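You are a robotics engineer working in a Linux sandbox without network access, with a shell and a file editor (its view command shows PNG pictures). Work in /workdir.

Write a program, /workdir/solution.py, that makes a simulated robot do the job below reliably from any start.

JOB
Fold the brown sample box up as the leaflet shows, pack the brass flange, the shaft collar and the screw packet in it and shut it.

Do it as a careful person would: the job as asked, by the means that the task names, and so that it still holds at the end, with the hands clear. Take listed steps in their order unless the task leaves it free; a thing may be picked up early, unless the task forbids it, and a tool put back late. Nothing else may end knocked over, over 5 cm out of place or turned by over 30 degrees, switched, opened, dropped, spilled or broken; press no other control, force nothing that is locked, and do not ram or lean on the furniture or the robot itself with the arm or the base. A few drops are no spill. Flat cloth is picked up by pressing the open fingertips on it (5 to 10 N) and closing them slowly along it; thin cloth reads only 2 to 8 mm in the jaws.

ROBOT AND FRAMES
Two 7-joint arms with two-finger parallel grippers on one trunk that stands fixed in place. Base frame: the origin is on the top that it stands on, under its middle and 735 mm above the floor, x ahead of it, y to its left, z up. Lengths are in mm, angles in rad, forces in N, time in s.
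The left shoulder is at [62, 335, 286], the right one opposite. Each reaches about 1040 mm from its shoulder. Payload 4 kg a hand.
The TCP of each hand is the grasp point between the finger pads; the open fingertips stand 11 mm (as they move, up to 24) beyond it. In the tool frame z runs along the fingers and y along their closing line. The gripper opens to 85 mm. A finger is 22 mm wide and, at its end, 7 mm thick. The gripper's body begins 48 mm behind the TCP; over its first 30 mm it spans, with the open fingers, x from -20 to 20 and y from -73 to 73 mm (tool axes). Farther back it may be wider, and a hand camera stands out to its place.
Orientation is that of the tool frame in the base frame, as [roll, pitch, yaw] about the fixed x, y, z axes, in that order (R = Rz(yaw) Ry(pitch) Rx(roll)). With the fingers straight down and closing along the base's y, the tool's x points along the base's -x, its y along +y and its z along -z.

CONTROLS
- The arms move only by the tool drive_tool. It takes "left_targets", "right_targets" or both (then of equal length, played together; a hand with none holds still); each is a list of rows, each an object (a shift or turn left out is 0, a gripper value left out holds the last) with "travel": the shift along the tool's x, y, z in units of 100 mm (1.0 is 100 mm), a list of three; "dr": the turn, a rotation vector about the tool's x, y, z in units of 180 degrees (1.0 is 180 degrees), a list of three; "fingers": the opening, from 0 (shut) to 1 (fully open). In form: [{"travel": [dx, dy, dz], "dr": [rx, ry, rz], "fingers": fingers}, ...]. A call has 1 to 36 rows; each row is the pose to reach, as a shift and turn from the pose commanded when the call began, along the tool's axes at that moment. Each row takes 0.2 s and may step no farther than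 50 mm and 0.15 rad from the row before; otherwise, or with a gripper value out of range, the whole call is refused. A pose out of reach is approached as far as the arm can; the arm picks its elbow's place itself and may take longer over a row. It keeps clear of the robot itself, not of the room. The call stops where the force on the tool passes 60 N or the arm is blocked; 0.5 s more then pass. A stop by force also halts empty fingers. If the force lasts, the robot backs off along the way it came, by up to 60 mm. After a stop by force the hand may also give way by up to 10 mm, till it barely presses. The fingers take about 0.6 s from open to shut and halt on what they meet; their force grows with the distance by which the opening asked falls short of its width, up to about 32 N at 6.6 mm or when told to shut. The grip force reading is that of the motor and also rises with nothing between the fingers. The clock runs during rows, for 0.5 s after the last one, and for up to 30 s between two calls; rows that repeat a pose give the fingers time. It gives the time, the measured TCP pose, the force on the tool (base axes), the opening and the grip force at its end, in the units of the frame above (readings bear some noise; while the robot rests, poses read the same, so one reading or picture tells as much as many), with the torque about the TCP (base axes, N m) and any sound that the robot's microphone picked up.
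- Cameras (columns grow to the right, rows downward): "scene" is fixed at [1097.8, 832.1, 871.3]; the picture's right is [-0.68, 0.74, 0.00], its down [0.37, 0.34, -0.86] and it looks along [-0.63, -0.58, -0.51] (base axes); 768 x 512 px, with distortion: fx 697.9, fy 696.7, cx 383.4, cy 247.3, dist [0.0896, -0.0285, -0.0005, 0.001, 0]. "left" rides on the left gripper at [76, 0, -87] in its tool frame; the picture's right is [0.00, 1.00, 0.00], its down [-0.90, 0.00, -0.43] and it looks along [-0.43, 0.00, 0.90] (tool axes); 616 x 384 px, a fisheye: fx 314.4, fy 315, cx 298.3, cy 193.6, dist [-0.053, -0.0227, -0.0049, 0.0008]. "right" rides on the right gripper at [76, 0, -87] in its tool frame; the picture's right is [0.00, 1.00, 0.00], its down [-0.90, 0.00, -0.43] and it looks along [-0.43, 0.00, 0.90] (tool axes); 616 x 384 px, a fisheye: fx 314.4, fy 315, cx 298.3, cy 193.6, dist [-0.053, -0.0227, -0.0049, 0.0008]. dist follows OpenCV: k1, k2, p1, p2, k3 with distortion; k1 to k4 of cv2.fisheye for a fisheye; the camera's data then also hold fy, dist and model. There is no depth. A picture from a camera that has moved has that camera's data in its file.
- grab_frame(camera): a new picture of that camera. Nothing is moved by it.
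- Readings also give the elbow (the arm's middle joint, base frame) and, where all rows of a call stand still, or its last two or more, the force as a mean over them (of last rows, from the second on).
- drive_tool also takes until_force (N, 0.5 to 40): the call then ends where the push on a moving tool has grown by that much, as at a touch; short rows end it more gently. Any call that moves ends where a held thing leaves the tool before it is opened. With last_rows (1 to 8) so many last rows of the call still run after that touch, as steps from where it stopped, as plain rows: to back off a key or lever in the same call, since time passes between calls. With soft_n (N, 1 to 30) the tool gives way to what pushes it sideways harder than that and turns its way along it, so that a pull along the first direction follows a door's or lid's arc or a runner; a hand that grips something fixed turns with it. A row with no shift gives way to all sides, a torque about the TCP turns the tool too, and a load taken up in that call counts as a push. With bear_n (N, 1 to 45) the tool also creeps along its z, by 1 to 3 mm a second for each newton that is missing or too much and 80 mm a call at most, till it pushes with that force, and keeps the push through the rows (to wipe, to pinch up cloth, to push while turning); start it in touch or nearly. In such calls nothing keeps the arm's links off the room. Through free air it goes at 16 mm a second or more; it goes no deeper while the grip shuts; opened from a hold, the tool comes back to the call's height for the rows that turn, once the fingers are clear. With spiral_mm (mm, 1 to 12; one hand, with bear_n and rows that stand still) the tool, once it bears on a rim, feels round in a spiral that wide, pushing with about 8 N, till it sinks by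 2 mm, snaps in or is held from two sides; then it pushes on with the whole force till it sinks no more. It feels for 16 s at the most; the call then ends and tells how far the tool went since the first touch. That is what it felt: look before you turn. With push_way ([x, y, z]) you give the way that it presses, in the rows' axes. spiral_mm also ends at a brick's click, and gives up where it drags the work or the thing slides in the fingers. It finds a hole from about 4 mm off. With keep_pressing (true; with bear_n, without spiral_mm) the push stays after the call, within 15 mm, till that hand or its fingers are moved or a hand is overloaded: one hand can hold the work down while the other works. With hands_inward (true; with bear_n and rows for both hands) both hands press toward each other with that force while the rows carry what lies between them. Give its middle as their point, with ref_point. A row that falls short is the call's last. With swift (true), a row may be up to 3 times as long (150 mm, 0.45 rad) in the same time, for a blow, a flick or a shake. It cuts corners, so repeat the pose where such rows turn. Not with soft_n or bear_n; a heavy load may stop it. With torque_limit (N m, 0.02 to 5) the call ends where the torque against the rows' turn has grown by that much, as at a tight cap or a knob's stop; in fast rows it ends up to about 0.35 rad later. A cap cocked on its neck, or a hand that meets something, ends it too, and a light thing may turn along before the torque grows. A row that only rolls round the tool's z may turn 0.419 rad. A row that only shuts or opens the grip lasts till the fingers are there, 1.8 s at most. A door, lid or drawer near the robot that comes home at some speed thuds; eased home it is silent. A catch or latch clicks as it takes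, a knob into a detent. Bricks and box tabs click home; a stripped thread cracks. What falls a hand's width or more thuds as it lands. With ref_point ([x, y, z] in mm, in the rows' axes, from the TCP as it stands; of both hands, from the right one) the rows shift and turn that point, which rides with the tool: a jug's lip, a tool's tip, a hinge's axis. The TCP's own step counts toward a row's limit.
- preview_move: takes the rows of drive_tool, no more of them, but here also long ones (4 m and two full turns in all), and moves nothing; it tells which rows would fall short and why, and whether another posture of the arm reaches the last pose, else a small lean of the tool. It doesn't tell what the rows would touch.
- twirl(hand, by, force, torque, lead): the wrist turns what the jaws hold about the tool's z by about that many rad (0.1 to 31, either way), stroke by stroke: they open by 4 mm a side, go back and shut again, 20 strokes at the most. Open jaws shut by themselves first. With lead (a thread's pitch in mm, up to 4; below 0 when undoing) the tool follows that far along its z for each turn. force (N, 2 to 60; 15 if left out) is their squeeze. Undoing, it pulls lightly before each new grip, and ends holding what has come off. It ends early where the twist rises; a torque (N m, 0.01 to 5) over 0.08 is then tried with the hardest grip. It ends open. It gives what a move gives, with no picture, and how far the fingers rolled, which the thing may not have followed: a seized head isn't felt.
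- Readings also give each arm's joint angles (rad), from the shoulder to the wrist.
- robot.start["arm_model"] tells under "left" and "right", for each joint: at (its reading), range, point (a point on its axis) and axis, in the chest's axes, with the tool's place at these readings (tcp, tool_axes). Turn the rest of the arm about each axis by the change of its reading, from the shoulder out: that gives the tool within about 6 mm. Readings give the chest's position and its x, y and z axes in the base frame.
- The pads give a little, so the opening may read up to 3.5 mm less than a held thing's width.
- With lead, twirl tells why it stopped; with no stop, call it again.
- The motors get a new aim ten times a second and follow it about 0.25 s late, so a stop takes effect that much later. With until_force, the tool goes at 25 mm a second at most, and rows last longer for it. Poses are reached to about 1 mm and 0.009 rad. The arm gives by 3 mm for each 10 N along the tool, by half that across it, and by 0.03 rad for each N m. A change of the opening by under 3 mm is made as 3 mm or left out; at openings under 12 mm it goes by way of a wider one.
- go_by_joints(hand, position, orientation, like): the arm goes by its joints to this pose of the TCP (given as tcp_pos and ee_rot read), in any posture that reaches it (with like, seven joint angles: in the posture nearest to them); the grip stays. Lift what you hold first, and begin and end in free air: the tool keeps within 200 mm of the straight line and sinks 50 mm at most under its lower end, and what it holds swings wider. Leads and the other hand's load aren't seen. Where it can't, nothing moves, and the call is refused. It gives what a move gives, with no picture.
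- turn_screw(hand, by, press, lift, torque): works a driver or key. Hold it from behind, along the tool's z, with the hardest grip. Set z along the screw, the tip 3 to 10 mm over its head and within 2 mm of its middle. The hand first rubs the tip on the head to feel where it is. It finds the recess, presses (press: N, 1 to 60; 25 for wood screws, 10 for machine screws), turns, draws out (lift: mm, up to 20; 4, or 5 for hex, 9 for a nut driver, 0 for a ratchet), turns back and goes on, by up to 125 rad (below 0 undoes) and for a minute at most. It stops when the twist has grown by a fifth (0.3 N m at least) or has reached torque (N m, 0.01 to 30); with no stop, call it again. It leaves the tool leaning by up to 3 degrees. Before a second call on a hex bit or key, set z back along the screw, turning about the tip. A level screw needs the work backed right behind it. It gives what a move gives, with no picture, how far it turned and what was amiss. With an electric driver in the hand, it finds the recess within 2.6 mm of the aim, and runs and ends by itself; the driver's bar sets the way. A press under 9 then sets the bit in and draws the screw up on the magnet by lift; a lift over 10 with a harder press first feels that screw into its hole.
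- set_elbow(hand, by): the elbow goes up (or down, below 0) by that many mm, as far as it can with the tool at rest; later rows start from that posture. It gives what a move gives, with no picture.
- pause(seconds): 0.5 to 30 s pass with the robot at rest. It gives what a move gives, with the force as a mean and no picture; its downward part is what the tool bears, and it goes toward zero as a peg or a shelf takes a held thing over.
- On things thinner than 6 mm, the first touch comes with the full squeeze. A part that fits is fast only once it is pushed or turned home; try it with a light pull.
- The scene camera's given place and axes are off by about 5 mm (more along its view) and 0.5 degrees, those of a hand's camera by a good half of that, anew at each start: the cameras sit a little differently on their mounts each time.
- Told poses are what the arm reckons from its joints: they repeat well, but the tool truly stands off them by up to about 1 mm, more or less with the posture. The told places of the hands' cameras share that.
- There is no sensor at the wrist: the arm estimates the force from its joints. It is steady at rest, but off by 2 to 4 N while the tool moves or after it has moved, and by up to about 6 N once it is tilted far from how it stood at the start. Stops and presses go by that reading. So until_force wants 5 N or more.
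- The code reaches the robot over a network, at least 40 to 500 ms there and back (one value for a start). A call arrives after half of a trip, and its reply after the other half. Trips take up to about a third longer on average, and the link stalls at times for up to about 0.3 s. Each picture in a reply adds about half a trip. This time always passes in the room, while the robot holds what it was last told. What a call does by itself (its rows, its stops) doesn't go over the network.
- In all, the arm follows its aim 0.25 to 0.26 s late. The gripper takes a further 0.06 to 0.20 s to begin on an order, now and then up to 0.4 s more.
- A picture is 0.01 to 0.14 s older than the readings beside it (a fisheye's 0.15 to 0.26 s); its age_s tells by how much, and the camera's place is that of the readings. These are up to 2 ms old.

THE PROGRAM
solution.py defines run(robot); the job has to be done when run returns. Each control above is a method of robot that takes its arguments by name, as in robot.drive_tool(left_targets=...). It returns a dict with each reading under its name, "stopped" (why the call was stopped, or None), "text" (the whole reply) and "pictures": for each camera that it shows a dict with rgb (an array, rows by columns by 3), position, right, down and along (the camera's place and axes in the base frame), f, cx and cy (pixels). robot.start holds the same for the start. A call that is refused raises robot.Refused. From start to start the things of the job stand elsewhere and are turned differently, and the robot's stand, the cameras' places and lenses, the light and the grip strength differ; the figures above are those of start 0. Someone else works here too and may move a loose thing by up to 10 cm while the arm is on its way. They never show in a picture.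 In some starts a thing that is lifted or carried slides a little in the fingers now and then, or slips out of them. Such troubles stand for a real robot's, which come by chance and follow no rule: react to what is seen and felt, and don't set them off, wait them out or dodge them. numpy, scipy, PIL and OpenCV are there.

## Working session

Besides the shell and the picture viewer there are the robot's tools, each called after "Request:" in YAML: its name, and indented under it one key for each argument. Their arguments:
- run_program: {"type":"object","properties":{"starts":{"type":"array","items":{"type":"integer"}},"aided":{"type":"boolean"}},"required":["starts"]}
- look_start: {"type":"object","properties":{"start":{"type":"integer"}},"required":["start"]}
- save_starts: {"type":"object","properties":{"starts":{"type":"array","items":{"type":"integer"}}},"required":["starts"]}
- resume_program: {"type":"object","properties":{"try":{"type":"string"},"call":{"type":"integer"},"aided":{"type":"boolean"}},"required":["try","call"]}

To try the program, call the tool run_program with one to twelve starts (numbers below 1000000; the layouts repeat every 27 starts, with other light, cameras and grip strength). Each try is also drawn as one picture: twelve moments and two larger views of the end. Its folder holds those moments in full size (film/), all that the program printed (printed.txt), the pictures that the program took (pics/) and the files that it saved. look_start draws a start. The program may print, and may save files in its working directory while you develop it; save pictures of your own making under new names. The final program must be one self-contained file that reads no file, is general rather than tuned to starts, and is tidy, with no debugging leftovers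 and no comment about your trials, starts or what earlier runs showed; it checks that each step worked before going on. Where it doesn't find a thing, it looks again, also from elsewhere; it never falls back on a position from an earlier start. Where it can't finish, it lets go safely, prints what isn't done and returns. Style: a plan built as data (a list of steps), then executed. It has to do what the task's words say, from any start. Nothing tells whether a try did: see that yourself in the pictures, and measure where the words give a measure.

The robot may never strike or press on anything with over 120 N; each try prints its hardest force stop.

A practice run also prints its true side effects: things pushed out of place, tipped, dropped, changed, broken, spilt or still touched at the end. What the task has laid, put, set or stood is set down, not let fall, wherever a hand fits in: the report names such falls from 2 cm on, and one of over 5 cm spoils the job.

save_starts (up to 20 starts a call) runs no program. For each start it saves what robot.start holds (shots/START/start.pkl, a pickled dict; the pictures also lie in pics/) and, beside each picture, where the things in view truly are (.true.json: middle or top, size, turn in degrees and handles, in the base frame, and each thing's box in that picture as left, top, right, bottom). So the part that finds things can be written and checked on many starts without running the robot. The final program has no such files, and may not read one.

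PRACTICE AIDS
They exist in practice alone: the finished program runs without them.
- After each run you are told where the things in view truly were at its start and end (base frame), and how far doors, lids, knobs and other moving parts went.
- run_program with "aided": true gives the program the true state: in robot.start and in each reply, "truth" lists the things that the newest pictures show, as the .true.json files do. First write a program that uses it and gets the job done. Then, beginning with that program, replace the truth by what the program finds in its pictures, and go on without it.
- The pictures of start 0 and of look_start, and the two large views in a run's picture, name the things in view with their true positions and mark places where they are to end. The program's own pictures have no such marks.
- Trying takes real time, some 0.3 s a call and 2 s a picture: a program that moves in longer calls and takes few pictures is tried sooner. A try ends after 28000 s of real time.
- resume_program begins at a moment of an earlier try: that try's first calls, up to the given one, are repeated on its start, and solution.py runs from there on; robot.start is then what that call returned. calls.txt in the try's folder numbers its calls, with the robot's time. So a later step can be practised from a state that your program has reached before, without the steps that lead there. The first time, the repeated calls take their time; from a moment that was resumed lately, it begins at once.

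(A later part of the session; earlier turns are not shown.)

```bash
cd /workdir/src; cat e_see.py f_room.py
```

```text
# ------------------------------------------------------------------------------------ seeing

def robot_balls():
    """Balls over the parts of the robot that stand still: the arms' bases and the camera pole."""
    balls = [(*SHOULDER[hand][:2], z, 50 if z < 240 else 62) for hand in HANDS for z in range(0, 301, 30)]
    balls += [(0, 0, z, 48) for z in (0, 25)] + [(x, 0, 88, 29) for x in range(-60, 41, 20)]
    balls += [(-0.3 * (z - 90), 0, z, 22) for z in range(110, 600, 30)]
    return np.array(balls, float)


ROBOT = robot_balls()
TINT = (-0.07, -0.10)  # about log(red / green) and log(blue / green) of the table


def table_cells(size):
    return grid(np.arange(-200, 600, size), np.arange(-700, 700, size))


def ring_mean(image, inner, outer):
    distance = norm(grid(*[np.arange(-outer, outer + 1)] * 2))
    kernel = ((distance >= inner) & (distance <= outer)).astype("f4")
    return cv2.filter2D(image.astype("f4"), -1, kernel / kernel.sum())


class View:
    """One picture, with its colours taken relative to the table's."""

    def __init__(self, camera, picture, mounts, in_the_way):
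        self.camera, self.picture, self.mounts, self.in_the_way = camera, picture, mounts, in_the_way
        light = np.log(cv2.GaussianBlur(picture["rgb"].astype("f4"), (0, 0), 0.7) + 4)
        colour = np.dstack([light[..., 0] - light[..., 1], light[..., 2] - light[..., 1], light[..., 1]])
        lit = colour[::3, ::3][colour[::3, ::3, 2] > 4]
        table = np.array([*TINT, 5.0])
        for width in (0.07, 0.05, 0.04, 0.03):
            near = lit[norm((lit[:, :2] - table[:2]) * (1, 0.6)) < width]
            table = np.median(near, 0) if len(near) > 100 else table
        self.colour = (colour - table).astype("f4")

    def eye(self, mount=None):
        """The camera's place and axes, corrected for how it sits on its mount."""
        mount = self.mounts[self.camera] if mount is None else mount
        axes = np.column_stack([self.picture[key] for key in ("right", "down", "along")])
        return self.picture["position"] + axes @ mount[:3], axes @ turn(mount[3:])

    def colours(self, points):
        """Warmth, blueness and brightness at points (rows, columns, 3); NaN outside the picture."""
        position, axes = self.eye()
        x, y, z = np.moveaxis((points - position) @ axes, -1, 0)
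        off_axis = np.hypot(x, y) + 1e-9
        angle, k = np.arctan2(off_axis, z), self.picture["dist"]
        if self.picture["model"] == "fisheye":
            spread, seen = angle * np.polyval([*k[::-1], 1], angle**2), angle < 1.03
        else:
            slope = np.tan(np.minimum(angle, 0.8))
            spread, seen = slope * np.polyval([k[4], k[1], k[0], 1], slope**2), angle < 0.8
        u = np.where(seen, self.picture["cx"] + self.picture["f"] * spread * x / off_axis, -9)
        v = self.picture["cy"] + self.picture["fy"] * spread * y / off_axis
        found = cv2.remap(self.colour, u.astype("f4"), v.astype("f4"), cv2.INTER_LINEAR,
                          borderValue=(np.nan,) * 3)
        return np.moveaxis(found, -1, 0)

    def open_to(self, points):
        """Which points are not hidden behind the robot."""
        position = self.eye()[0]
        rays = points - position
        length = norm(rays)[..., None]
        centres, radii = self.in_the_way[:, :3] - position, self.in_the_way[:, 3]
        along = rays @ centres.T / length
        hit = (norm(centres)**2 - along**2 < radii**2) & (along > 0) & (along < length + radii)
        return ~hit[..., norm(centres) > radii + 12].any(-1)

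    def pixel_size(self, points):
        return norm(points - self.eye()[0]) / self.picture["f"]


def is_table(colours):
    warm, blue, bright = colours
    return (np.abs(warm) < 0.065) & (np.abs(blue) < 0.09) & (bright > -1.3)


def is_card(colours):
    warm, blue, bright = colours
    return (warm > 0.19) & (warm < 0.7) & (blue < -0.12) & (blue > -0.1 - 1.3 * warm) & (bright > -1.5)


def cast(points, eye):
    """Where points appear on the table top, seen from eye."""
    stretch = eye[2] / np.maximum(eye[2] - points[..., 2:], 0.15 * eye[2])
    return eye[:2] + (points[..., :2] - eye[:2]) * stretch


def in_box_frame(point, place):
    return turn(-UP * place[2]) @ (point - [place[0], place[1], 0])


def silhouette(frames, eye, size):
    """The box's image on the table top as a square mask round the box frame's origin."""
    mask = np.zeros((int(800 / size),) * 2, np.uint8)
    for name, frame in frames.items():
        corners = (cast(slab(name) @ frame.T, eye)[:, ::-1] + 400) / size
        cv2.fillConvexPoly(mask, cv2.convexHull((corners * 16).round().astype("i4")), 1, shift=4)
    return mask


def search_box(views, angles, around, shift, swing):
    """The place, within shift mm and swing degrees of around, where card and table fit best."""
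    size, half = 4, 100
    span = np.arange(-half - shift // size, half + shift // size) * size
    cells = at_height(grid(around[0] + span, around[1] + span), 0)
    yaws = around[2] + np.arange(-swing, swing + 1, 4.0)
    scores = 0
    for view in views:
        colours = view.colours(cells)
        card, table = is_card(colours).astype("f4"), is_table(colours).astype("f4")
        evidence = card * (cv2.dilate(table, np.ones((25, 25))) + 0.3) - table * 1.3
        layers = []
        for yaw in yaws:
            eye = in_box_frame(view.eye()[0], (*around[:2], yaw))
            mask = silhouette(panel_frames(angles), eye, size)
            mask = cv2.warpAffine(mask, cv2.getRotationMatrix2D((half, half), yaw, 1), mask.shape)
            pattern = 2.0 * mask - cv2.dilate(mask, np.ones((15, 15)))
            layers.append(cv2.matchTemplate(evidence, pattern.astype("f4"), cv2.TM_CCORR))
        scores = scores + np.array(layers)
    k, i, j = np.unravel_index(np.argmax(scores), scores.shape)
    return np.array([around[0] + span[i + half], around[1] + span[j + half], yaws[k]])


RIMS = {name: [np.vstack(part) for part in zip(rim(name, 6, 0), rim(name, 6, CARD))] for name in PANELS}
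Edges = namedtuple("Edges", "view panel point normal ray weight missed")


def find_edges(view, place, angles, reach):
    """Along the box's expected outline: where card truly gives way to table, within reach mm."""
    position, axes = view.eye()
    frames, eye = panel_frames(angles), in_box_frame(position, place)
    mask = silhouette(frames, eye, 0.5)
    panel = np.concatenate([np.full(len(RIMS[name][0]), i) for i, name in enumerate(frames)])
    flat, way = (np.vstack([RIMS[name][k] for name in frames]) for k in (0, 1))
    matrices = np.array(list(frames.values()))[panel]
    spot, ahead = (cast(np.einsum("nij,nj->ni", matrices, p), eye) for p in (flat, flat + way))
    normal = (ahead - spot)[:, ::-1] * (1, -1) / np.maximum(norm(ahead - spot), 1e-6)[:, None]

    def covered(offset):
        i, j = np.clip((spot + normal * offset + 400) * 2, 0, 1599).round().astype(int).T
        return mask[i, j] > 0

    normal[covered(1.0)] *= -1
    keep = covered(-1.0) & covered(-3) & ~covered(0.8) & ~covered(3) & ~covered(6)
    panel, flat, normal = panel[keep], flat[keep], placed(at_height(normal[keep], 0), (0, 0, place[2]))
    spot = placed(at_height(spot[keep], 0), place)
    pixel = np.maximum(view.pixel_size(spot), 0.5)
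    steps = np.arange(-60, 61)
    offsets = steps * pixel[:, None] / 2
    colours = view.colours(spot[:, None] + normal[:, None] * offsets[..., None])
    card, table = (ndimage.uniform_filter1d(test(colours).astype(float), 5) for test in (is_card, is_table))
    fit = (np.roll(card, 5, 1) > 0.7) & (np.roll(table, -6, 1) > 0.7) & (np.abs(steps) < 50)
    fit &= np.abs(offsets) <= reach
    fall = np.nan_to_num(np.roll(colours[0], 2, 1) - np.roll(colours[0], -2, 1))
    best = np.argmax(np.where(fit, fall + 1 - 0.05 * np.abs(offsets) / reach, 0), 1).clip(9, 111)
    profile = np.take_along_axis(colours[0], best[:, None] + np.arange(-7, 8), 1)
    inside, outside = profile[:, :3].mean(1), profile[:, -3:].mean(1)
    found = fit.any(1) & (inside - outside > 0.15)
    share = ((profile[:, 2:-2] - outside[:, None]) / np.maximum(inside - outside, 0.1)[:, None]).clip(0, 1)
    edge = spot + normal * ((steps[best] - 5.5 + share.sum(1)) * pixel / 2)[:, None]
    missed = ~found & ((table[:, 53] > 0.7) | ((card[:, 67] > 0.7) & (colours[2, :, 67] > -0.3)))
    return Edges(view, panel[found], flat[found], normal[found, :2], ((edge - position) @ axes)[found],
                 1 / (0.5 + pixel[found]), panel[missed])


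Fit = namedtuple("Fit", "place angles found missed spread")


def fit_box(views, place, angles, reaches=(12, 5, 3), calibrate=()):
    """Fit the box's place and the bent creases, and if asked the mounts of cameras, to its outline."""
    bent = [name for name, angle in angles.items() if angle]
    first = np.r_[place, [angles[name] for name in bent], np.zeros(6 * len(calibrate))]
    leeway = np.r_[100, 100, 30, [1.5] * len(bent), [1, 1, 1, 0.1, 0.1, 0.1] * len(calibrate)]

    def unpack(x):
        mounts = x[3 + len(bent):].reshape(-1, 6)
        return x[:3], {**angles, **dict(zip(bent, x[3:]))}, dict(zip(calibrate, mounts))

    def errors(x):
        place, angles, mounts = unpack(x)
        matrices, parts = np.array(list(panel_frames(angles).values())), []
        for e in edges:
            position, axes = e.view.eye(mounts.get(e.view.camera))
            model = cast(placed(np.einsum("nij,nj->ni", matrices[e.panel], e.point), place), position)
            rays = e.ray @ axes.T
            seen = position[:2] - rays[:, :2] * position[2] / rays[:, 2:]
            off = ((seen - model) * e.normal).sum(1) * e.weight
            parts.append(off / (1 + (off / 0.8)**2)**0.3)
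        return np.r_[np.concatenate(parts), (x - first) / leeway]

    x = first
    for reach in reaches:
        edges = [find_edges(view, *unpack(x)[:2], reach) for view in views]
        result = least_squares(errors, x, x_scale=leeway.clip(0, 1), max_nfev=12)
        x = result.x
        views[0].mounts.update(unpack(x)[2])
    spread = np.sqrt(np.diag(np.linalg.inv(result.jac.T @ result.jac)))[:3] * (1, 1, 3)
    edges = [find_edges(view, *unpack(x)[:2], 2.5) for view in views]
    return Fit(*unpack(x)[:2], np.concatenate([e.panel for e in edges]),
               np.concatenate([e.missed for e in edges]), spread.max())


def sound(fit):
    return len(fit.found) >= 30 and len(fit.missed) < 0.25 * len(fit.found) and fit.spread < 0.8


def item_marks(name, colours):
    """How well each spot of a top view with 2 mm cells looks like the middle of this item."""
    warm, blue, bright = colours
    if name == "brass flange":
        gold = (warm > 0.15) & (blue < -0.25 - warm)
        return ring_mean(gold, 4, 9) - ring_mean(gold, 14, 17)
    if name == "screw packet":
        green = packet_mask(colours)
        return ring_mean(green, 0, 12) - ring_mean(green, 19, 23)
    steel = (warm > 0.055) & (warm < 0.2) & (blue > -0.09) & (bright > -0.9)
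    ground = is_table(colours) | is_card(colours)
    return (ring_mean(steel, 6, 9) - ring_mean(steel, 14, 17)) * np.minimum(1, 1.6 * ring_mean(ground, 14, 17))


def packet_mask(colours):
    green = ((colours[0] < -0.16) & (colours[1] < 0.1)).astype(np.uint8)
    return cv2.morphologyEx(green, cv2.MORPH_CLOSE, cv2.getStructuringElement(cv2.MORPH_ELLIPSE, (19, 19)))


def find_item(name, views, cells, floor=0.0):
    """The place (x, y, yaw of its width) of an item among cells (2 mm apart), or None."""
    cells = at_height(cells, floor + (8 if name == "brass flange" else 15))
    total, weights, tops = 0, 1e-9, []
    for view in views:
        tops.append(view.colours(cells))
        visible = np.kron(view.open_to(cells[::4, ::4]), np.ones((4, 4)))[:cells.shape[0], :cells.shape[1]]
        weight = (ring_mean(visible * np.isfinite(tops[-1][0]), 0, 10) > 0.8) / view.pixel_size(cells)**3
        total, weights = total + weight * item_marks(name, tops[-1]), weights + weight
    marks = cv2.GaussianBlur(total / weights, (0, 0), 1.5)
    best = np.unravel_index(np.argmax(marks), marks.shape)
    if marks[best] < 0.35:
        return None
    if name != "screw packet":
        return np.r_[cells[best][:2], 0]
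    labels = ndimage.label(packet_mask(max(tops, key=lambda top: item_marks(name, top)[best])))[0]
    blob = cells[labels == labels[best]][:, :2].astype("f4")
    middle, (length, width), yaw = cv2.minAreaRect(blob)
    return np.r_[middle, yaw + 90 * (width < length)]



# ---------------------------------------------------------------------------------- the room

CELL = 5
FARTHEST, TALLEST = 500.0, 275.0  # no hand goes farther ahead; no thing on the table is taller


def disc(diameter):
    return cv2.getStructuringElement(cv2.MORPH_ELLIPSE, (diameter // CELL | 1,) * 2)


def distance_to(mask):
    """Distance from each cell to the masked ones, below 0 within them."""
    if not mask.any():
        return np.full(mask.shape, 999.0)
    return (ndimage.distance_transform_edt(mask == 0) - ndimage.distance_transform_edt(mask)) * CELL


class Room:
    """The table, the robot's fixed parts and whatever stands tall, as maps of distances."""

    def __init__(self):
        self.cells = at_height(table_cells(CELL), 0)
        self.heights = np.arange(0, 500, CELL, dtype="f4")
        self.table = self.tall = np.full(self.cells.shape[:2], 999.0)
        self.field = (FARTHEST - self.cells[..., :1] + 0 * self.heights).astype("f4")
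        for *centre, radius in ROBOT:
            level = (norm(self.cells[..., :2] - centre[:2])[..., None]**2).astype("f4")
            np.minimum(self.field, np.sqrt(level + (self.heights - centre[2])**2) - radius, out=self.field)

    def learn(self, views, blank):
        """Map the table round the flat blank. What hides much of it from every side stands tall."""
        bare = self.mask(box_points({}), [blank])
        bare = cv2.morphologyEx(bare, cv2.MORPH_CLOSE, disc(130))
        for view in views:
            bare |= cv2.morphologyEx(is_table(view.colours(self.cells)).astype("u1"), cv2.MORPH_OPEN, disc(25))
        labels = ndimage.label(bare)[0]
        top = np.argwhere(labels == self.read(labels, placed([(0, 0, 0)], blank)))
        table = cv2.fillConvexPoly(np.zeros_like(bare), cv2.convexHull(top[:, ::-1].astype("i4")), 1)
        hidden = (bare == 0) & (table > 0) & (self.field[..., 0] > 25)
        self.table = -distance_to(table)
        self.tall = distance_to(cv2.morphologyEx(hidden.astype("u1"), cv2.MORPH_OPEN, disc(90)))
        beside, above = self.tall[..., None].astype("f4"), self.heights - TALLEST
        self.field = np.minimum(self.field, np.maximum(beside, above))
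        self.tall = np.minimum(self.tall, FARTHEST - self.cells[..., 0])

    def index(self, points, shape):
        corner = self.cells[0, 0]
        return tuple(np.clip(((points[..., k] - corner[k]) / CELL + 0.5).astype(int), 0, size - 1)
                     for k, size in enumerate(shape))

    def read(self, chart, points):
        return chart[self.index(points, chart.shape)]

    def mask(self, points, places):
        """The cells that these box-frame points cover at any of the places."""
        mask = np.zeros(self.cells.shape[:2], "u1")
        mask[self.index(placed(points, places), mask.shape)] = 1
        return mask

    def margin(self, hand, poses, places):
        """For each place: the least leeway of the hand at these poses, in reach and in the room."""
        frames = thinned(np.array([np.r_[wrist_of(p), 150 * p.R[:, 0], 150 * p.R[:, 2]] for p in poses]), 24)
        balls = thinned(np.vstack([hand_balls(pose) for pose in poses]), 14)
        wrists, turns = placed(frames[:, :3], places), places * (0, 0, 1)
        margin = reach_margin(hand, wrists, placed(frames[:, 3:6] / 150, turns),
                              placed(frames[:, 6:] / 150, turns)).min(1)
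        for some in (balls[first::4] for first in range(4)):
            live = margin > -20
            gaps = self.read(self.field, placed(some[:, :3], places[live])) - some[:, 3]
            margin[live] = np.minimum(margin[live], gaps.min(1))
        along = forearm_of(hand, wrists[live])[0]
        gaps = [self.read(self.field, wrists[live] - along * back).min(1) - LINK for back in (80, 160, 240)]
        margin[live] = np.min([margin[live], *gaps], 0)
        return margin


def thinned(rows, spacing):
    return rows[np.unique((rows / spacing).round(), axis=0, return_index=True)[1]]


# ------------------------------------------------------------------------------------ moving

class Arms:
    """Moves the hands and keeps track of what they were last told."""

    def __init__(self, robot, room):
        self.robot, self.room, self.reply, self.heard = robot, room, robot.start, ""
        self.told = {hand: self.measured(hand) for hand in HANDS}
        self.things = np.array([(0, 0, -999.0, 0)])  # balls over the box and the items
        self.load = {hand: np.zeros((0, 4)) for hand in HANDS}  # balls over what it holds, tool frame

    def measured(self, hand):
        axes = Rotation.from_euler("xyz", self.reply[hand + "_ee_rot"]).as_matrix()
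        gap = float(np.clip(self.reply[hand + "_opening"], 0, 85))
        return Pose(np.array(self.reply[hand + "_tcp_pos"], float), axes, gap)

    def call(self, control, **arguments):
        try:
            self.reply = getattr(self.robot, control)(**arguments)
        except self.robot.Refused as refusal:
            raise Trouble(f"{control} was refused: {refusal}")
        self.heard += "".join(line for line in self.reply["text"].split("\n") if "heard" in line)

    def move(self, hand, poses, step=46.0, **options):
        """Straight lines through the poses, in rows of at most step mm."""
        rows, last = [], self.told[hand]
        for pose in poses:
            spin = Rotation.from_matrix(last.R.T @ pose.R).as_rotvec(degrees=True)
            count = int(np.ceil(max(norm(pose.p - last.p) / step, norm(spin) / 8.5, 1) - 1e-6))
            for part in np.arange(1, count + 1) / count:
                rows.append(Pose(last.p + (pose.p - last.p) * part, last.R @ turn(spin * part), pose.gap))
            last = pose
        for first in range(0, len(rows), 36):
            self.drive(hand, rows[first:first + 36], options)

    def drive(self, hand, rows, options):
        start = self.told[hand]
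        targets = [{"travel": (start.R.T @ (row.p - start.p) / 100).tolist(),
                    "dr": (Rotation.from_matrix(start.R.T @ row.R).as_rotvec() / np.pi).tolist(),
                    "fingers": float(np.clip(row.gap / 85, 0, 1))} for row in rows]
        self.call("drive_tool", **{hand + "_targets": targets}, **options)
        reached = self.measured(hand)._replace(gap=rows[-1].gap)
        short = "short by" in self.reply["text"]
        self.told[hand] = reached if self.reply["stopped"] or short or "bear_n" in options else rows[-1]
        if self.reply["stopped"]:
            raise Trouble(f"the {hand} hand was stopped: {self.reply['stopped']}")

    def grip(self, hand, gap):
        self.move(hand, [self.told[hand]._replace(gap=gap)])
        return self.reply[hand + "_opening"]

    def press(self, hand, force):
        """Bear straight down and keep that push until this hand is moved."""
        pose = self.told[hand]
        self.move(hand, [pose] * 3, bear_n=force, keep_pressing=True, push_way=(pose.R.T @ -UP).tolist())

    def wait(self, seconds):
        self.call("pause", seconds=seconds)

    def picture(self, camera):
        return self.robot.grab_frame(camera=camera)["pictures"][camera]

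    def balls(self, hand, pose=None):
        pose = pose or self.told[hand]
        load = self.load[hand]
        return np.r_[arm_balls(hand, pose), np.c_[pose.p + load[:, :3] @ pose.R.T, load[:, 3]]]

    def leeway(self, hand, poses):
        """Least distances along the poses: from the arm's limits, the room, the things, the other arm."""
        balls = np.vstack([self.balls(hand, pose) for pose in poses])
        frames = np.array([(wrist_of(pose), pose.R[:, 0], pose.R[:, 2]) for pose in poses])
        low = balls[balls[:, 2] <= max(balls[:, 2].min(), self.things[:, 2].max() + 60)]
        off_base = balls[norm(balls[:, :2] - SHOULDER[hand][:2]) > 130 * (balls[:, 3] == LINK)]
        return np.array([reach_margin(hand, *frames.swapaxes(0, 1)).min(),
                         (self.room.read(self.room.field, off_base) - off_base[:, 3]).min(),
                         ball_gap(low, self.things), ball_gap(balls, self.balls(OTHER[hand]))])

    def route(self, hand, goal):
        """The shortest of some routes to goal that is as clear as its ends are, or None."""
        start = self.told[hand]
        at_start, at_goal = self.leeway(hand, [start]), self.leeway(hand, [goal])
        if at_goal[3] < -5:
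            return None
        needed = np.min([at_start, at_goal, (6, 12, 10, 20)], 0) - 2

        def detours(pose, other):
            shifts = [UP * 50, UP * 110] + [heading(a) * r for a in range(0, 360, 45) for r in (60, 130)]
            bearing, radius = bearing_of(hand, pose), norm((wrist_of(pose) - SHOULDER[hand])[:2])
            poses = [pose._replace(p=pose.p + shift) for shift in shifts]
            poses += [upright(hand, bearing, z, roll, radius) for z in {max(pose.p[2], 130), OVERHEAD}
                      for roll in (roll_of(hand, pose), roll_of(hand, other), 90, -90)]
            poses = [via._replace(gap=goal.gap) for via in poses]
            return [pose] + [via for via in poses if (self.leeway(hand, glide(hand, pose, via)) >= needed).all()]

        def length(vias):
            return norm(np.diff([pose.p for pose in (start, *vias, goal)], axis=0)).sum()

        direct = glide(hand, start, goal)
        if (self.leeway(hand, direct) >= needed).all():
            return direct
        for first, last in sorted(product(detours(start, goal), detours(goal, start)), key=length):
            middle = glide(hand, first, last)
            if (self.leeway(hand, middle) >= needed).all():
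                return glide(hand, start, first) + middle + glide(hand, last, goal)
        return None

    def travel(self, hand, goal):
        """Through free air to goal. The other hand steps aside if it is in the way."""
        self.make_room(hand, [goal], 0)
        route = self.route(hand, goal)
        if not route:
            self.make_room(hand, glide(hand, self.told[hand], goal), 120)
            route = self.route(hand, goal)
        if not route:
            raise Trouble(f"no free way for the {hand} hand")
        self.move(hand, route)
        self.raise_elbow(hand)

    def make_room(self, hand, poses, gap):
        """Take the other hand to its own side if it is nearer than gap to these poses of this one."""
        other, busy = OTHER[hand], np.vstack([self.balls(hand, pose) for pose in poses])
        if ball_gap(busy, self.balls(other)) >= gap:
            return
        roll = np.clip(roll_of(other, self.told[other]), -90, 90)
        for z, bearing in product((150, OVERHEAD), (0, 20, 40)):
            rest = upright(other, bearing * SIDE[other], z, roll, 290)
            if self.leeway(other, [rest]).min() > 10 and ball_gap(busy, self.balls(other, rest)) > 30:
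                route = self.route(other, rest)
                if route:
                    return self.move(other, route)

    def raise_elbow(self, hand):
        wrist = wrist_of(self.told[hand])
        if norm(wrist - FOREARM * forearm_of(hand, wrist)[0] - self.reply[hand + "_elbow"]) > 50:
            self.call("set_elbow", hand=hand, by=300)

    def unfold(self, hand):
        """From the start posture to the one that all strokes assume: elbow up and leaning forward."""
        pose = self.told[hand]
        self.move(hand, [raised(pose, max(0, OVERHEAD - pose.p[2]))])
        self.travel(hand, upright(hand, bearing_of(hand, pose), OVERHEAD, roll_of(hand, pose)))
        self.travel(hand, upright(hand, 35 * SIDE[hand], OVERHEAD, 35 * SIDE[hand]))
        joints = self.reply[hand + "_joint angles"]
        if joints[1] < 0 or abs(joints[2]) > 0.3:
            self.call("go_by_joints", hand=hand, position=self.reply[hand + "_tcp_pos"],
                      orientation=self.reply[hand + "_ee_rot"], like=[-0.6, 0.1, 0, 1.7, 0, 1.3, -0.6])
            self.told[hand] = self.measured(hand)
```

```bash
cd /workdir/src; cat g_plan.py h_job.py i_run.py
```

```text
# ------------------------------------------------------------------- where the box should lie

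LATTICE = grid(np.arange(80, 321, 20), np.arange(-180, 181, 20), np.arange(-180, 180, 10))
PLACES = LATTICE.reshape(-1, 3)
PINCH_COST = 500.0  # taking hold of the box counts as much as sliding it this far
Slide = namedtuple("Slide", "hand grip places")  # no grip: the flat blank is dragged


def apart(a, b):
    """How far two places differ, about in mm at the box's rim."""
    return np.hypot(norm((a - b)[..., :2]), 2.5 * wrap((a - b)[..., 2]))


def nearest_place(place):
    return int(np.argmin(apart(PLACES, place)))


def shortfall(margin):
    """The cost of a margin: none when it is ample, steep when it is nearly or quite used up."""
    return 5 * np.maximum(16 - margin, 0)**2 + 3000 * (margin < 0)


def pinches(angles):
    """Box-frame poses that take an upright side wall between the fingers."""
    return [tip(76 * s, 0, 26, aim(camera)) for side, s in (("right side", 1), ("left side", -1))
            if angles.get(side) for camera in (90, -90)]


def way_margins(room, ways, places):
    """For each way, each hand as the working one and each place: the least leeway of both arms."""
    known, margins = {}, np.zeros((len(ways), 2, len(places)))

    def margin_of(hand, poses):
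        key = hand, np.array([np.r_[pose.p, pose.R[:, 0]] for pose in poses]).tobytes()
        if key not in known:
            known[key] = room.margin(hand, poses, places)
        return known[key]

    def arm_line(hand, poses, where):
        wrists = placed(thinned(np.array([wrist_of(pose) for pose in poses]), 70), where)[..., :2]
        return np.concatenate([SHOULDER[hand][:2] + (wrists - SHOULDER[hand][:2]) * part
                               for part in (0.55, 0.7, 0.85)], 1), wrists

    for (i, way), (j, worker) in product(enumerate(ways), enumerate(HANDS)):
        roles = (worker, poses_of(way, "work")), (OTHER[worker], poses_of(way, "hold"))
        borne = [tip_of(stroke.poses[-1]) for stroke in way if stroke.press or stroke.dwell]
        margin = np.min([margin_of(*role) for role in roles]
                        + [room.read(room.table, placed(borne, places)).min(1) - 5], 0)
        live = margin > -20
        (line_a, wrists_a), (line_b, wrists_b) = (arm_line(*role, places[live]) for role in roles)
        for a, b in (line_a, line_b), (line_a, wrists_b), (wrists_a, line_b):
            margin[live] = np.minimum(margin[live], norm(a[:, :, None] - b[:, None]).min((1, 2)) - 100)
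        margins[i, j] = margin
    return margins


def box_margin(room, angles, places):
    """How well the box lies at each place: on the table, and clear of all that stands there."""
    points = thinned(box_points(angles), 15)
    standing = placed(np.r_[points[points[:, 2] > 8], [(0, 0, 30)]], places)
    weight = placed([(0, 0, 0), (0, 50, 0)], places)
    return np.min([room.read(room.field, standing).min(1), room.read(room.table, weight).min(1) - 45,
                   room.read(room.tall, placed(points, places)).min(1)], 0)


class Planner:
    """Finds the places for all folds that need the least sliding, working back from the last fold."""

    def __init__(self, room, folds, place):
        self.room, self.costs, self.grips, self.onward = room, {}, {}, {}
        later = self.work_back(folds, range(2, len(folds)), np.zeros(len(PLACES)))
        orders = folds, [folds[1], folds[0], *folds[2:]]  # either side wall may come first
        best = min(orders, key=lambda order: self.work_back(order, (0, 1), later)[nearest_place(place)])
        self.work_back(best, (0, 1), later)

    def work_back(self, folds, steps, cost):
        self.folds, self.before = folds, [{}]
        for fold in folds:
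            self.before.append({**self.before[-1], **fold.angles})
        for k in reversed(steps):
            key = k, folds[k].name
            if key not in self.costs:
                self.costs[key] = shortfall(self.fold_margins(k, PLACES).max((0, 1)))
            cost = self.spread(k, cost + self.costs[key])
        return cost

    def fold_margins(self, k, places):
        old, new = self.before[k:k + 2]
        stages = [{name: old.get(name, 0) + (angle - old.get(name, 0)) * part for name, angle in new.items()}
                  for part in (0.3, 1)]
        lying = np.min([box_margin(self.room, angles, places) for angles in stages], 0)
        margins = np.tile(lying, (len(self.folds[k].ways), 2, 1))
        live = lying > -20
        margins[..., live] = np.minimum(way_margins(self.room, self.folds[k].ways, places[live]), lying[live])
        return margins

    def spread(self, k, cost):
        """The cost of each place, if the box may first be slid from there to a cheaper one."""
        count, angles = len(PLACES), self.before[k]
        grips = self.grips[k] = list(product(HANDS, pinches(angles))) or [(None, None)]
        under_robot = self.room.read(self.room.field, placed(thinned(box_points(angles), 25), PLACES)).min(1)
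        toll = 1 + shortfall(box_margin(self.room, angles, PLACES) + 6) / 100 + (under_robot < 0)
        nodes, goal = np.arange(count).reshape(LATTICE.shape[:3]), count * (len(grips) + 1)
        edges = [(np.full(count, goal), np.arange(count), cost + 1)]
        for layer, (hand, grip) in enumerate(grips, 1):
            margin = self.room.margin(hand, [grip._replace(gap=30)], PLACES) if grip else np.full(count, 99)
            free = np.flatnonzero(margin > 2)
            edges.append((free, free + layer * count, PINCH_COST / 2 + shortfall(margin[free]) / 4))
            for step in [step for step in product((-1, 0, 1), repeat=3) if step > (0, 0, 0)]:
                other = np.roll(nodes, step, (0, 1, 2)).ravel()[free]
                length = apart(PLACES[free], PLACES[other])
                ok = (margin[other] > 2) & (length < 40) & bool(grip or not step[2])
                price = length * np.maximum(toll[free], toll[other]) * (1 if grip else 5)
                edges.append((free[ok] + layer * count, other[ok] + layer * count, price[ok]))
        a, b, price = (np.concatenate(part) for part in zip(*edges))
        graph = sparse.csr_matrix((price, (a, b)), (goal + 1,) * 2)
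        total, self.onward[k] = dijkstra(graph, directed=False, indices=goal, return_predecessors=True)
        return total[:count]

    def slides(self, k, place):
        """The slides that take the box from place to where fold k is best made."""
        node, slides, last_layer = nearest_place(place), [], 0
        while self.onward[k][node] >= 0:
            layer, spot = divmod(node, len(PLACES))
            if layer and not last_layer:
                slides.append(Slide(*self.grips[k][layer - 1], []))
            if layer:
                slides[-1].places.append(PLACES[spot])
            node, last_layer = self.onward[k][node], layer
        return slides

    def nudge(self, k, place):
        """A slide to the nearest of the places that were weighed."""
        goal = PLACES[nearest_place(place)]
        return Slide(*max(self.grips[k], key=lambda option: option[1] is None or self.room.margin(
            option[0], [option[1]], np.array([place, goal])).min()), [goal])

    def swept(self, steps, place):
        """Distance of each table cell from all that the box covers in these folds, and where it ends."""
        mask = self.room.mask(box_points(self.before[steps.start]), [place])
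        for k in steps:
            places = [place] + [spot for slide in self.slides(k, place) for spot in slide.places]
            mask, place = mask | self.room.mask(box_points(self.before[k]), places), places[-1]
        return distance_to(mask), place


# --------------------------------------------------------------------------------- the items

# In an item's frame the fingers close along y and the wrist leans toward x.
# widths: across y, and across x if that differs; slot: its place in the box frame
Item = namedtuple("Item", "widths radius slot most_lean")
ITEMS = {
    "brass flange": Item((28,), 22, (-41, 17, 0), 30),
    "shaft collar": Item((40,), 20, (42, 17, 180), 30),
    "screw packet": Item((55, 36), 30, (0, -24, 90), 20),
}
Grasp = namedtuple("Grasp", "hand pose width lean")
LIFT, HOVER = 28, 80


def grasps(item, most_lean, sides):
    """Ways to take an item, in its frame and with the fingers open; the most upright come first."""
    for lean, (side, width), hand, camera in product(range(0, most_lean + 1, 10), enumerate(item.widths[:sides]),
                                                     HANDS, (0, 180)):
        pose = tip(0, 0, 6 + 9 * sin(lean), aim(camera, 0, lean), gap=width)
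        yield Grasp(hand, carried(pose, (0, 0, 90 * side))._replace(gap=width + 26), width, lean)


def item_balls(name, place, z=9):
    rim_points = heading(np.arange(0, 360, 45.0)) * (ITEMS[name].radius - 9)
    return np.c_[placed(rim_points + UP * z, place), np.full(8, 9.0)]


def within(inner, outer):
    """A place that is given in the frame of another place, in the base frame."""
    return np.r_[placed([(*inner[:2], 0)], outer)[0, :2], inner[2] + outer[2]]


# ----------------------------------------------------------------------------------- the job

class Job:
    def __init__(self, robot):
        self.room = Room()
        self.arms = Arms(robot, self.room)
        self.mounts = {camera: np.zeros(6) for camera in HANDS}
        self.place, self.angles, self.items, self.packed = None, {}, {}, []
        self.overviews, self.planner = [], None

    # looking

    def view(self, camera):
        in_the_way = np.vstack([ROBOT] + [self.arms.balls(hand) for hand in HANDS])
        return View(camera, self.arms.picture(camera), self.mounts, in_the_way)

    def note_things(self, but=None):
        points = placed(box_points(self.angles, 12), self.place)
        balls = [item_balls(name, place) for name, place in self.items.items() if name != but]
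        self.arms.things = np.vstack([np.c_[points, np.full(len(points), 2.0)], *balls])

    def look_at(self, hand, spot, bearing):
        """A view of a spot on the table, from as near to that bearing as the hand can go."""
        options = [carried(Pose(np.array([back, 0, z]), aim(0), 85.0), (*spot[:2], bearing + turned))
                   for turned, back, z in sorted(product(range(-180, 180, 20), (30, 80, 140), (165, 210, OVERHEAD)),
                                                 key=lambda o: abs(o[0]) + o[1] / 2 + o[2] / 2)]
        for pose in options:
            if self.arms.leeway(hand, [pose])[:3].min() > 12:
                self.arms.travel(hand, pose)
                return self.view(hand)
        raise Trouble(f"the {hand} hand finds no place to look from")

    def look_round(self, attempt):
        return [self.look_at(hand, within((0, 30, 0), self.place), SIDE[hand] * (80, 20, 130)[attempt % 3])
                for hand in HANDS]

    def locate(self, views):
        """Find the box anew, if need be from other sides; gives how far off it was."""
        fit = fit_box(views, self.place, self.angles)
        for attempt in range(4):
            if sound(fit):
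                moved, self.place, self.angles = apart(fit.place, self.place), fit.place, fit.angles
                self.note_things()
                return moved
            views = self.look_round(attempt)
            fit = fit_box(views, search_box(views, self.angles, self.place, 120, 40), self.angles)
        raise Trouble("the box is not to be seen")

    def find(self, name, views=()):
        """Find an item near where it was, else by looking there from other sides, else anywhere."""
        for attempt in range(4):
            if name in self.items:
                cells = grid(*[np.arange(c - 150, c + 150, 2) for c in self.items[name][:2]])
                if attempt or not views:
                    hand = "left" if self.items[name][1] > 0 else "right"
                    views = [self.look_at(hand, self.items[name], SIDE[hand] * (0, 60, -60, 120)[attempt])]
            if attempt == 3 or name not in self.items:
                views, cells = views if attempt == 0 and views else self.overview(attempt), table_cells(2)
            found = find_item(name, views, cells)
            if found is not None:
                self.items[name] = found
                self.note_things()
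                return found
        raise Trouble(f"the {name} is not to be seen")

    def overview(self, attempt):
        views = []
        for bearing, roll in (35, 35), (-30, 30 - 35 * attempt):
            for hand in HANDS:
                self.arms.travel(hand, upright(hand, SIDE[hand] * bearing, OVERHEAD, SIDE[hand] * roll))
                views.append(self.view(hand))
        return views

    # getting ready

    def unfold_arms(self):
        for hand in sorted(HANDS, key=lambda hand: SIDE[hand] * self.arms.told[hand].p[1]):
            self.arms.unfold(hand)

    def survey(self):
        for attempt in range(3):
            self.overviews = self.overview(attempt)
            fit = fit_box(self.overviews, search_box(self.overviews[2:], {}, (180, 0, 0), 300, 180), {})
            if len(fit.found) > 100 and len(fit.missed) < 0.5 * len(fit.found):
                self.place = fit.place
                self.room.learn(self.overviews, self.place)
                for name in ITEMS:
                    self.find(name, self.overviews)
                return
        raise Trouble("the blank is not to be seen")

    def calibrate(self):
        """Learn from the flat blank how the hands' cameras sit on their mounts."""
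        views = self.look_round(1) + self.look_round(0)
        self.place = fit_box(views[-2:], search_box(views[-2:], {}, self.place, 120, 40), {}).place
        views += [view for view in self.overviews if apart(fit_box([view], self.place, {}).place, self.place) < 12]
        fit = fit_box(views, self.place, {}, (10, 5, 3, 3), HANDS)
        if not sound(fit) or len(fit.missed) > 0.1 * len(fit.found):
            for mount in self.mounts.values():
                mount[:] = 0
            raise Trouble("the views of the blank disagree")
        self.place = fit.place
        self.note_things()

    def lay_out(self):
        self.planner = Planner(self.room, FOLDS, self.place)

    # moving the box

    def bring(self, k):
        """Slide the box to where fold k can be made; gives the best way and the working hand."""
        for attempt in range(10):
            self.clear_table(k)
            margins = self.planner.fold_margins(k, self.place[None])[..., 0]
            slides = self.planner.slides(k, self.place)
            flat = not pinches(self.angles)
            if margins.max() > (8 if flat else 3) - attempt and (attempt or flat or not slides):
                ways = self.planner.folds[k].ways
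                i, j = np.unravel_index(np.argmax(margins.clip(None, 14)), margins.shape)
                return ways[i], HANDS[j]
            for slide in slides or [self.planner.nudge(k, self.place)]:
                (self.slide if slide.grip else self.drag)(slide)
        raise Trouble("the box cannot be brought within reach")

    def slide(self, slide):
        """Pinch a side wall and slide the box along these places."""
        arms, hand, grip = self.arms, slide.hand, slide.grip
        above = raised(grip, HOVER)._replace(gap=36.0)
        arms.travel(hand, carried(above, self.place))
        if self.locate([self.view(hand)]) > 8:
            raise Trouble("the box has been moved")
        path = [carried(grip, place) for place in slide.places]
        arms.make_room(hand, path, 130)
        arms.travel(hand, carried(above, self.place))
        arms.move(hand, [carried(raised(above, z - HOVER), self.place) for z in (30, 15, 0)])
        if arms.grip(hand, 0) > 9:
            raise Trouble("the fingers caught more than the side wall")
        arms.move(hand, path + path[-1:], step=30)
        self.place = slide.places[-1]
        arms.grip(hand, 26)
        arms.move(hand, [raised(arms.told[hand], HOVER)])
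        self.note_things()
        self.locate(self.look_round(0))

    def drag(self, slide):
        """Draw the flat blank a stretch toward its goal with a fingertip, which slips about as far."""
        way = slide.places[-1][:2] - self.place[:2]
        stroke = np.r_[way * min(1.7, 110 / norm(way)), 0]
        spots = placed(at_height(grid(np.arange(-50, 51, 10), np.arange(-110, 211, 20)), 0).reshape(-1, 3), self.place)
        lever = spots - placed([(0, 35, 0)], self.place)
        cost = (np.abs(np.cross(lever, stroke)[:, 2]) - 0.15 * lever @ stroke) / norm(stroke)
        starts = np.repeat(spots - stroke / 5, 12, 0) + np.outer(np.tile(np.arange(0, 360, 30), len(spots)), UP)
        options = []
        for hand, lean, camera in product(HANDS, (0, 20), (0, 180)):
            pose = tip(0, 0, CARD + 5 + 11 * sin(lean), aim(camera, 0, lean))
            margin = np.min([self.room.margin(hand, [pose, raised(pose, HOVER)], starts + stroke * part)
                             for part in (0, 0.5, 1)], 0)
            margin[self.room.read(self.room.table, at_height(starts + stroke, 0)) < 10] = -99
            total = np.repeat(cost, 12) + lean / 4 + shortfall(margin + 4)
            options.append((total.min(), hand, carried(pose, starts[np.argmin(total)])))
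        _, hand, pose = min(options, key=lambda option: option[0])
        self.arms.make_room(hand, [pose, pose._replace(p=pose.p + stroke)], 30)
        self.arms.travel(hand, raised(pose, HOVER))
        self.arms.move(hand, [raised(pose, 15), pose])
        self.arms.press(hand, 10)
        down = self.arms.told[hand]
        self.arms.move(hand, [down._replace(p=down.p + stroke)], step=12, bear_n=10,
                       push_way=(down.R.T @ -UP).tolist())
        self.arms.move(hand, [raised(self.arms.told[hand], HOVER)])
        views = self.look_round(0)
        self.place = search_box(views, {}, self.place + 0.6 * stroke, 80, 32)
        self.locate(views)

    # moving the items

    def picks(self, name, most_lean, sides):
        """Grasps that reach the item where it lies, each with the item's yaw that suits it best."""
        item, (x, y, yaw) = ITEMS[name], self.items[name]
        places = np.array([(x, y, yaw + a) for a in range(0, 360, 180 if len(item.widths) > 1 else 15)])
        self.note_things(but=name)
        things = self.arms.things[self.arms.things[:, 2] > 6]
        for grasp in grasps(item, most_lean, sides):
            margins = self.reach_of(grasp, places)
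            for i in np.flatnonzero(margins > 0):
                margins[i] = min(margins[i], ball_gap(hand_balls(carried(grasp.pose, places[i])), things) + 8)
            if margins.max() > 5:
                yield grasp, places[np.argmax(margins)]

    def transfer(self, name, grasp, source, target, floor):
        arms, hand, (x, y, yaw) = self.arms, grasp.hand, self.items[name]
        arms.travel(hand, carried(raised(grasp.pose, HOVER), source))
        found = self.find(name, [self.view(hand)])
        turned = wrap(2 * (found[2] - yaw)) / 2
        if norm(found[:2] - (x, y)) > 12 or abs(turned) > 12:
            raise Trouble(f"the {name} has been moved")
        source = np.r_[found[:2], source[2] + turned]
        self.note_things(but=name)
        arms.travel(hand, carried(raised(grasp.pose, HOVER), source))
        arms.move(hand, [carried(raised(grasp.pose, z), source) for z in (30, 12, 4, 0)])
        if not -6 < arms.grip(hand, 0) - grasp.width < 4:
            raise Trouble(f"the {name} is not rightly in the fingers")
        pose, balls = arms.told[hand], item_balls(name, source)
        arms.load[hand] = np.c_[(balls[:, :3] - pose.p) @ pose.R, balls[:, 3]]
        down = carried(raised(grasp.pose, floor + 0.5), target)._replace(gap=0.0)
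        try:
            arms.move(hand, [raised(pose, LIFT)])
            arms.travel(hand, raised(down, 54 if floor else LIFT))
            arms.move(hand, [raised(down, z) for z in (20, 8, 3, 0)])
        finally:
            self.items[name] = np.r_[tip_of(arms.told[hand])[:2], target[2]]
        held_to_the_end = arms.reply[hand + "_opening"] > grasp.width - 8
        arms.load[hand] = np.zeros((0, 4))
        arms.move(hand, [down._replace(gap=grasp.width + 8.0)] * 3)
        arms.move(hand, [raised(arms.told[hand], HOVER)])
        arms.grip(hand, grasp.pose.gap)
        if norm(self.find(name, [self.view(hand)])[:2] - target[:2]) > 12 or not held_to_the_end:
            raise Trouble(f"the {name} did not arrive")

    def reach_of(self, grasp, places):
        return self.room.margin(grasp.hand, [grasp.pose, raised(grasp.pose, HOVER)], places)

    def effort(self, grasp, places):
        """Leaning, reaching across or back and having little leeway all count against a grasp."""
        return (3 * grasp.lean + 2 * np.maximum(0, -SIDE[grasp.hand] * places[:, 1])
                + 2 * np.maximum(0, 120 - places[:, 0]) + shortfall(self.reach_of(grasp, places) - 2))

    def park(self, name, swept, tray):
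        """Move an item to a spot that the box will not cover and from which it can go into the tray."""
        item = ITEMS[name]
        free = (swept > item.radius + 48) & (self.room.table > 50) & (self.room.field[..., 2] > 55)
        for other in set(self.items) - {name}:
            free &= norm(self.room.cells[..., :2] - self.items[other][:2]) > 90
        cells = self.room.cells[::4, ::4][free[::4, ::4]]
        spots = (cells[:, None] + np.outer(np.arange(0, 360, 30), UP)).reshape(-1, 3)
        later = np.min([self.effort(grasp, spots) + self.effort(grasp, within(item.slot, tray)[None])
                        for grasp in grasps(item, item.most_lean, 1)], 0)
        options = []
        for grasp, source in self.picks(name, 50, 2):
            cost = (self.effort(grasp, source[None]) + norm(spots[:, :2] - source[:2]) / 2
                    + self.effort(grasp, spots) + later)
            options.append((cost.min(), grasp, source, spots[np.argmin(cost)]))
        if not options:
            raise Trouble(f"the {name} is out of reach")
        self.transfer(name, *min(options, key=lambda option: option[0])[1:], 0)

    def clear_table(self, k):
        swept, tray = self.planner.swept(range(k, TRAY_FOLDS), self.place)
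        for name in sorted(set(ITEMS) - set(self.packed), key=lambda name: -self.items[name][0]):
            if self.room.read(swept, at_height(self.items[name], 0)) < ITEMS[name].radius + 28:
                self.park(name, swept, tray)

    # the steps

    def fold(self, k):
        arms, fold = self.arms, self.planner.folds[k]
        way, worker = self.bring(k)
        hands = {"hold": OTHER[worker], "work": worker}
        self.hover(hands, way)
        if self.locate([self.view(hand) for hand in HANDS]) > 8:
            raise Trouble("the box has been moved")
        self.hover(hands, way)
        arms.heard = ""
        for stroke in way:
            arms.move(hands[stroke.role], [carried(pose, self.place) for pose in stroke.poses], stroke.step)
            if stroke.press:
                arms.press(hands[stroke.role], stroke.press)
            if stroke.dwell:
                arms.wait(stroke.dwell)
        self.judge(fold)

    def hover(self, hands, way):
        goals = {hand: carried(poses_of(way, role)[0], self.place) for role, hand in hands.items()}
        for hand in [*goals] * 2:
            if norm(self.arms.told[hand].p - goals[hand].p) > 8 or norm(self.arms.told[hand].R[:, 0] - goals[hand].R[:, 0]) > 0.1:
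                self.arms.travel(hand, goals[hand])
        if any(norm(self.arms.told[hand].p - goal.p) > 8 for hand, goal in goals.items()):
            raise Trouble("the hands are in each other's way")

    def judge(self, fold):
        self.angles = {**self.angles, **fold.angles}
        self.locate([self.view(hand) for hand in HANDS])

    def pack(self, name):
        item = ITEMS[name]
        for _ in range(2):
            target = within(item.slot, self.place)
            options = [(self.effort(grasp, np.array([source, target])).sum(), grasp, source)
                       for grasp, source in self.picks(name, item.most_lean, 1)
                       if self.reach_of(grasp, target[None]) > 3]
            if options:
                self.transfer(name, *min(options, key=lambda option: option[0])[1:], target, CARD)
                return self.packed.append(name)
            self.park(name, *self.planner.swept(range(TRAY_FOLDS, TRAY_FOLDS), self.place))
        raise Trouble(f"no hand can take the {name} to its place")

    def recover(self):
        """Set down or let go of whatever is held, and lift both hands clear."""
        arms = self.arms
        for hand in HANDS:
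            pose = arms.measured(hand)
            arms.told[hand], arms.load[hand] = pose, np.zeros((0, 4))
            if tip_of(pose)[2] < 110:
                arms.grip(hand, min(85, pose.gap + 12))
                arms.move(hand, [raised(arms.told[hand], 120 - tip_of(pose)[2])], step=20)


TRIES = 4
PLAN = [
    ("unfold the arms", Job.unfold_arms),
    ("find the blank and the items", Job.survey),
    ("check the cameras", Job.calibrate),
    ("choose where to fold", Job.lay_out),
    *[(f"fold the {FOLDS[k].name}", Job.fold, k) for k in range(TRAY_FOLDS)],
    *[(f"pack the {name}", Job.pack, name) for name in ITEMS],
    *[(f"fold the {FOLDS[k].name}", Job.fold, k) for k in range(TRAY_FOLDS, len(FOLDS))],
]


def run(robot):
    job = Job(robot)
    for number, (what, step, *arguments) in enumerate(PLAN):
        for _ in range(TRIES):
            try:
                step(job, *arguments)
                break
            except Trouble as trouble:
                print(f"Trying to {what}: {trouble}.")
                job.recover()
        else:
            print("Not done:", "; ".join(entry[0] for entry in PLAN[number:]))
            return
    print("The box is folded, packed and shut.")
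```

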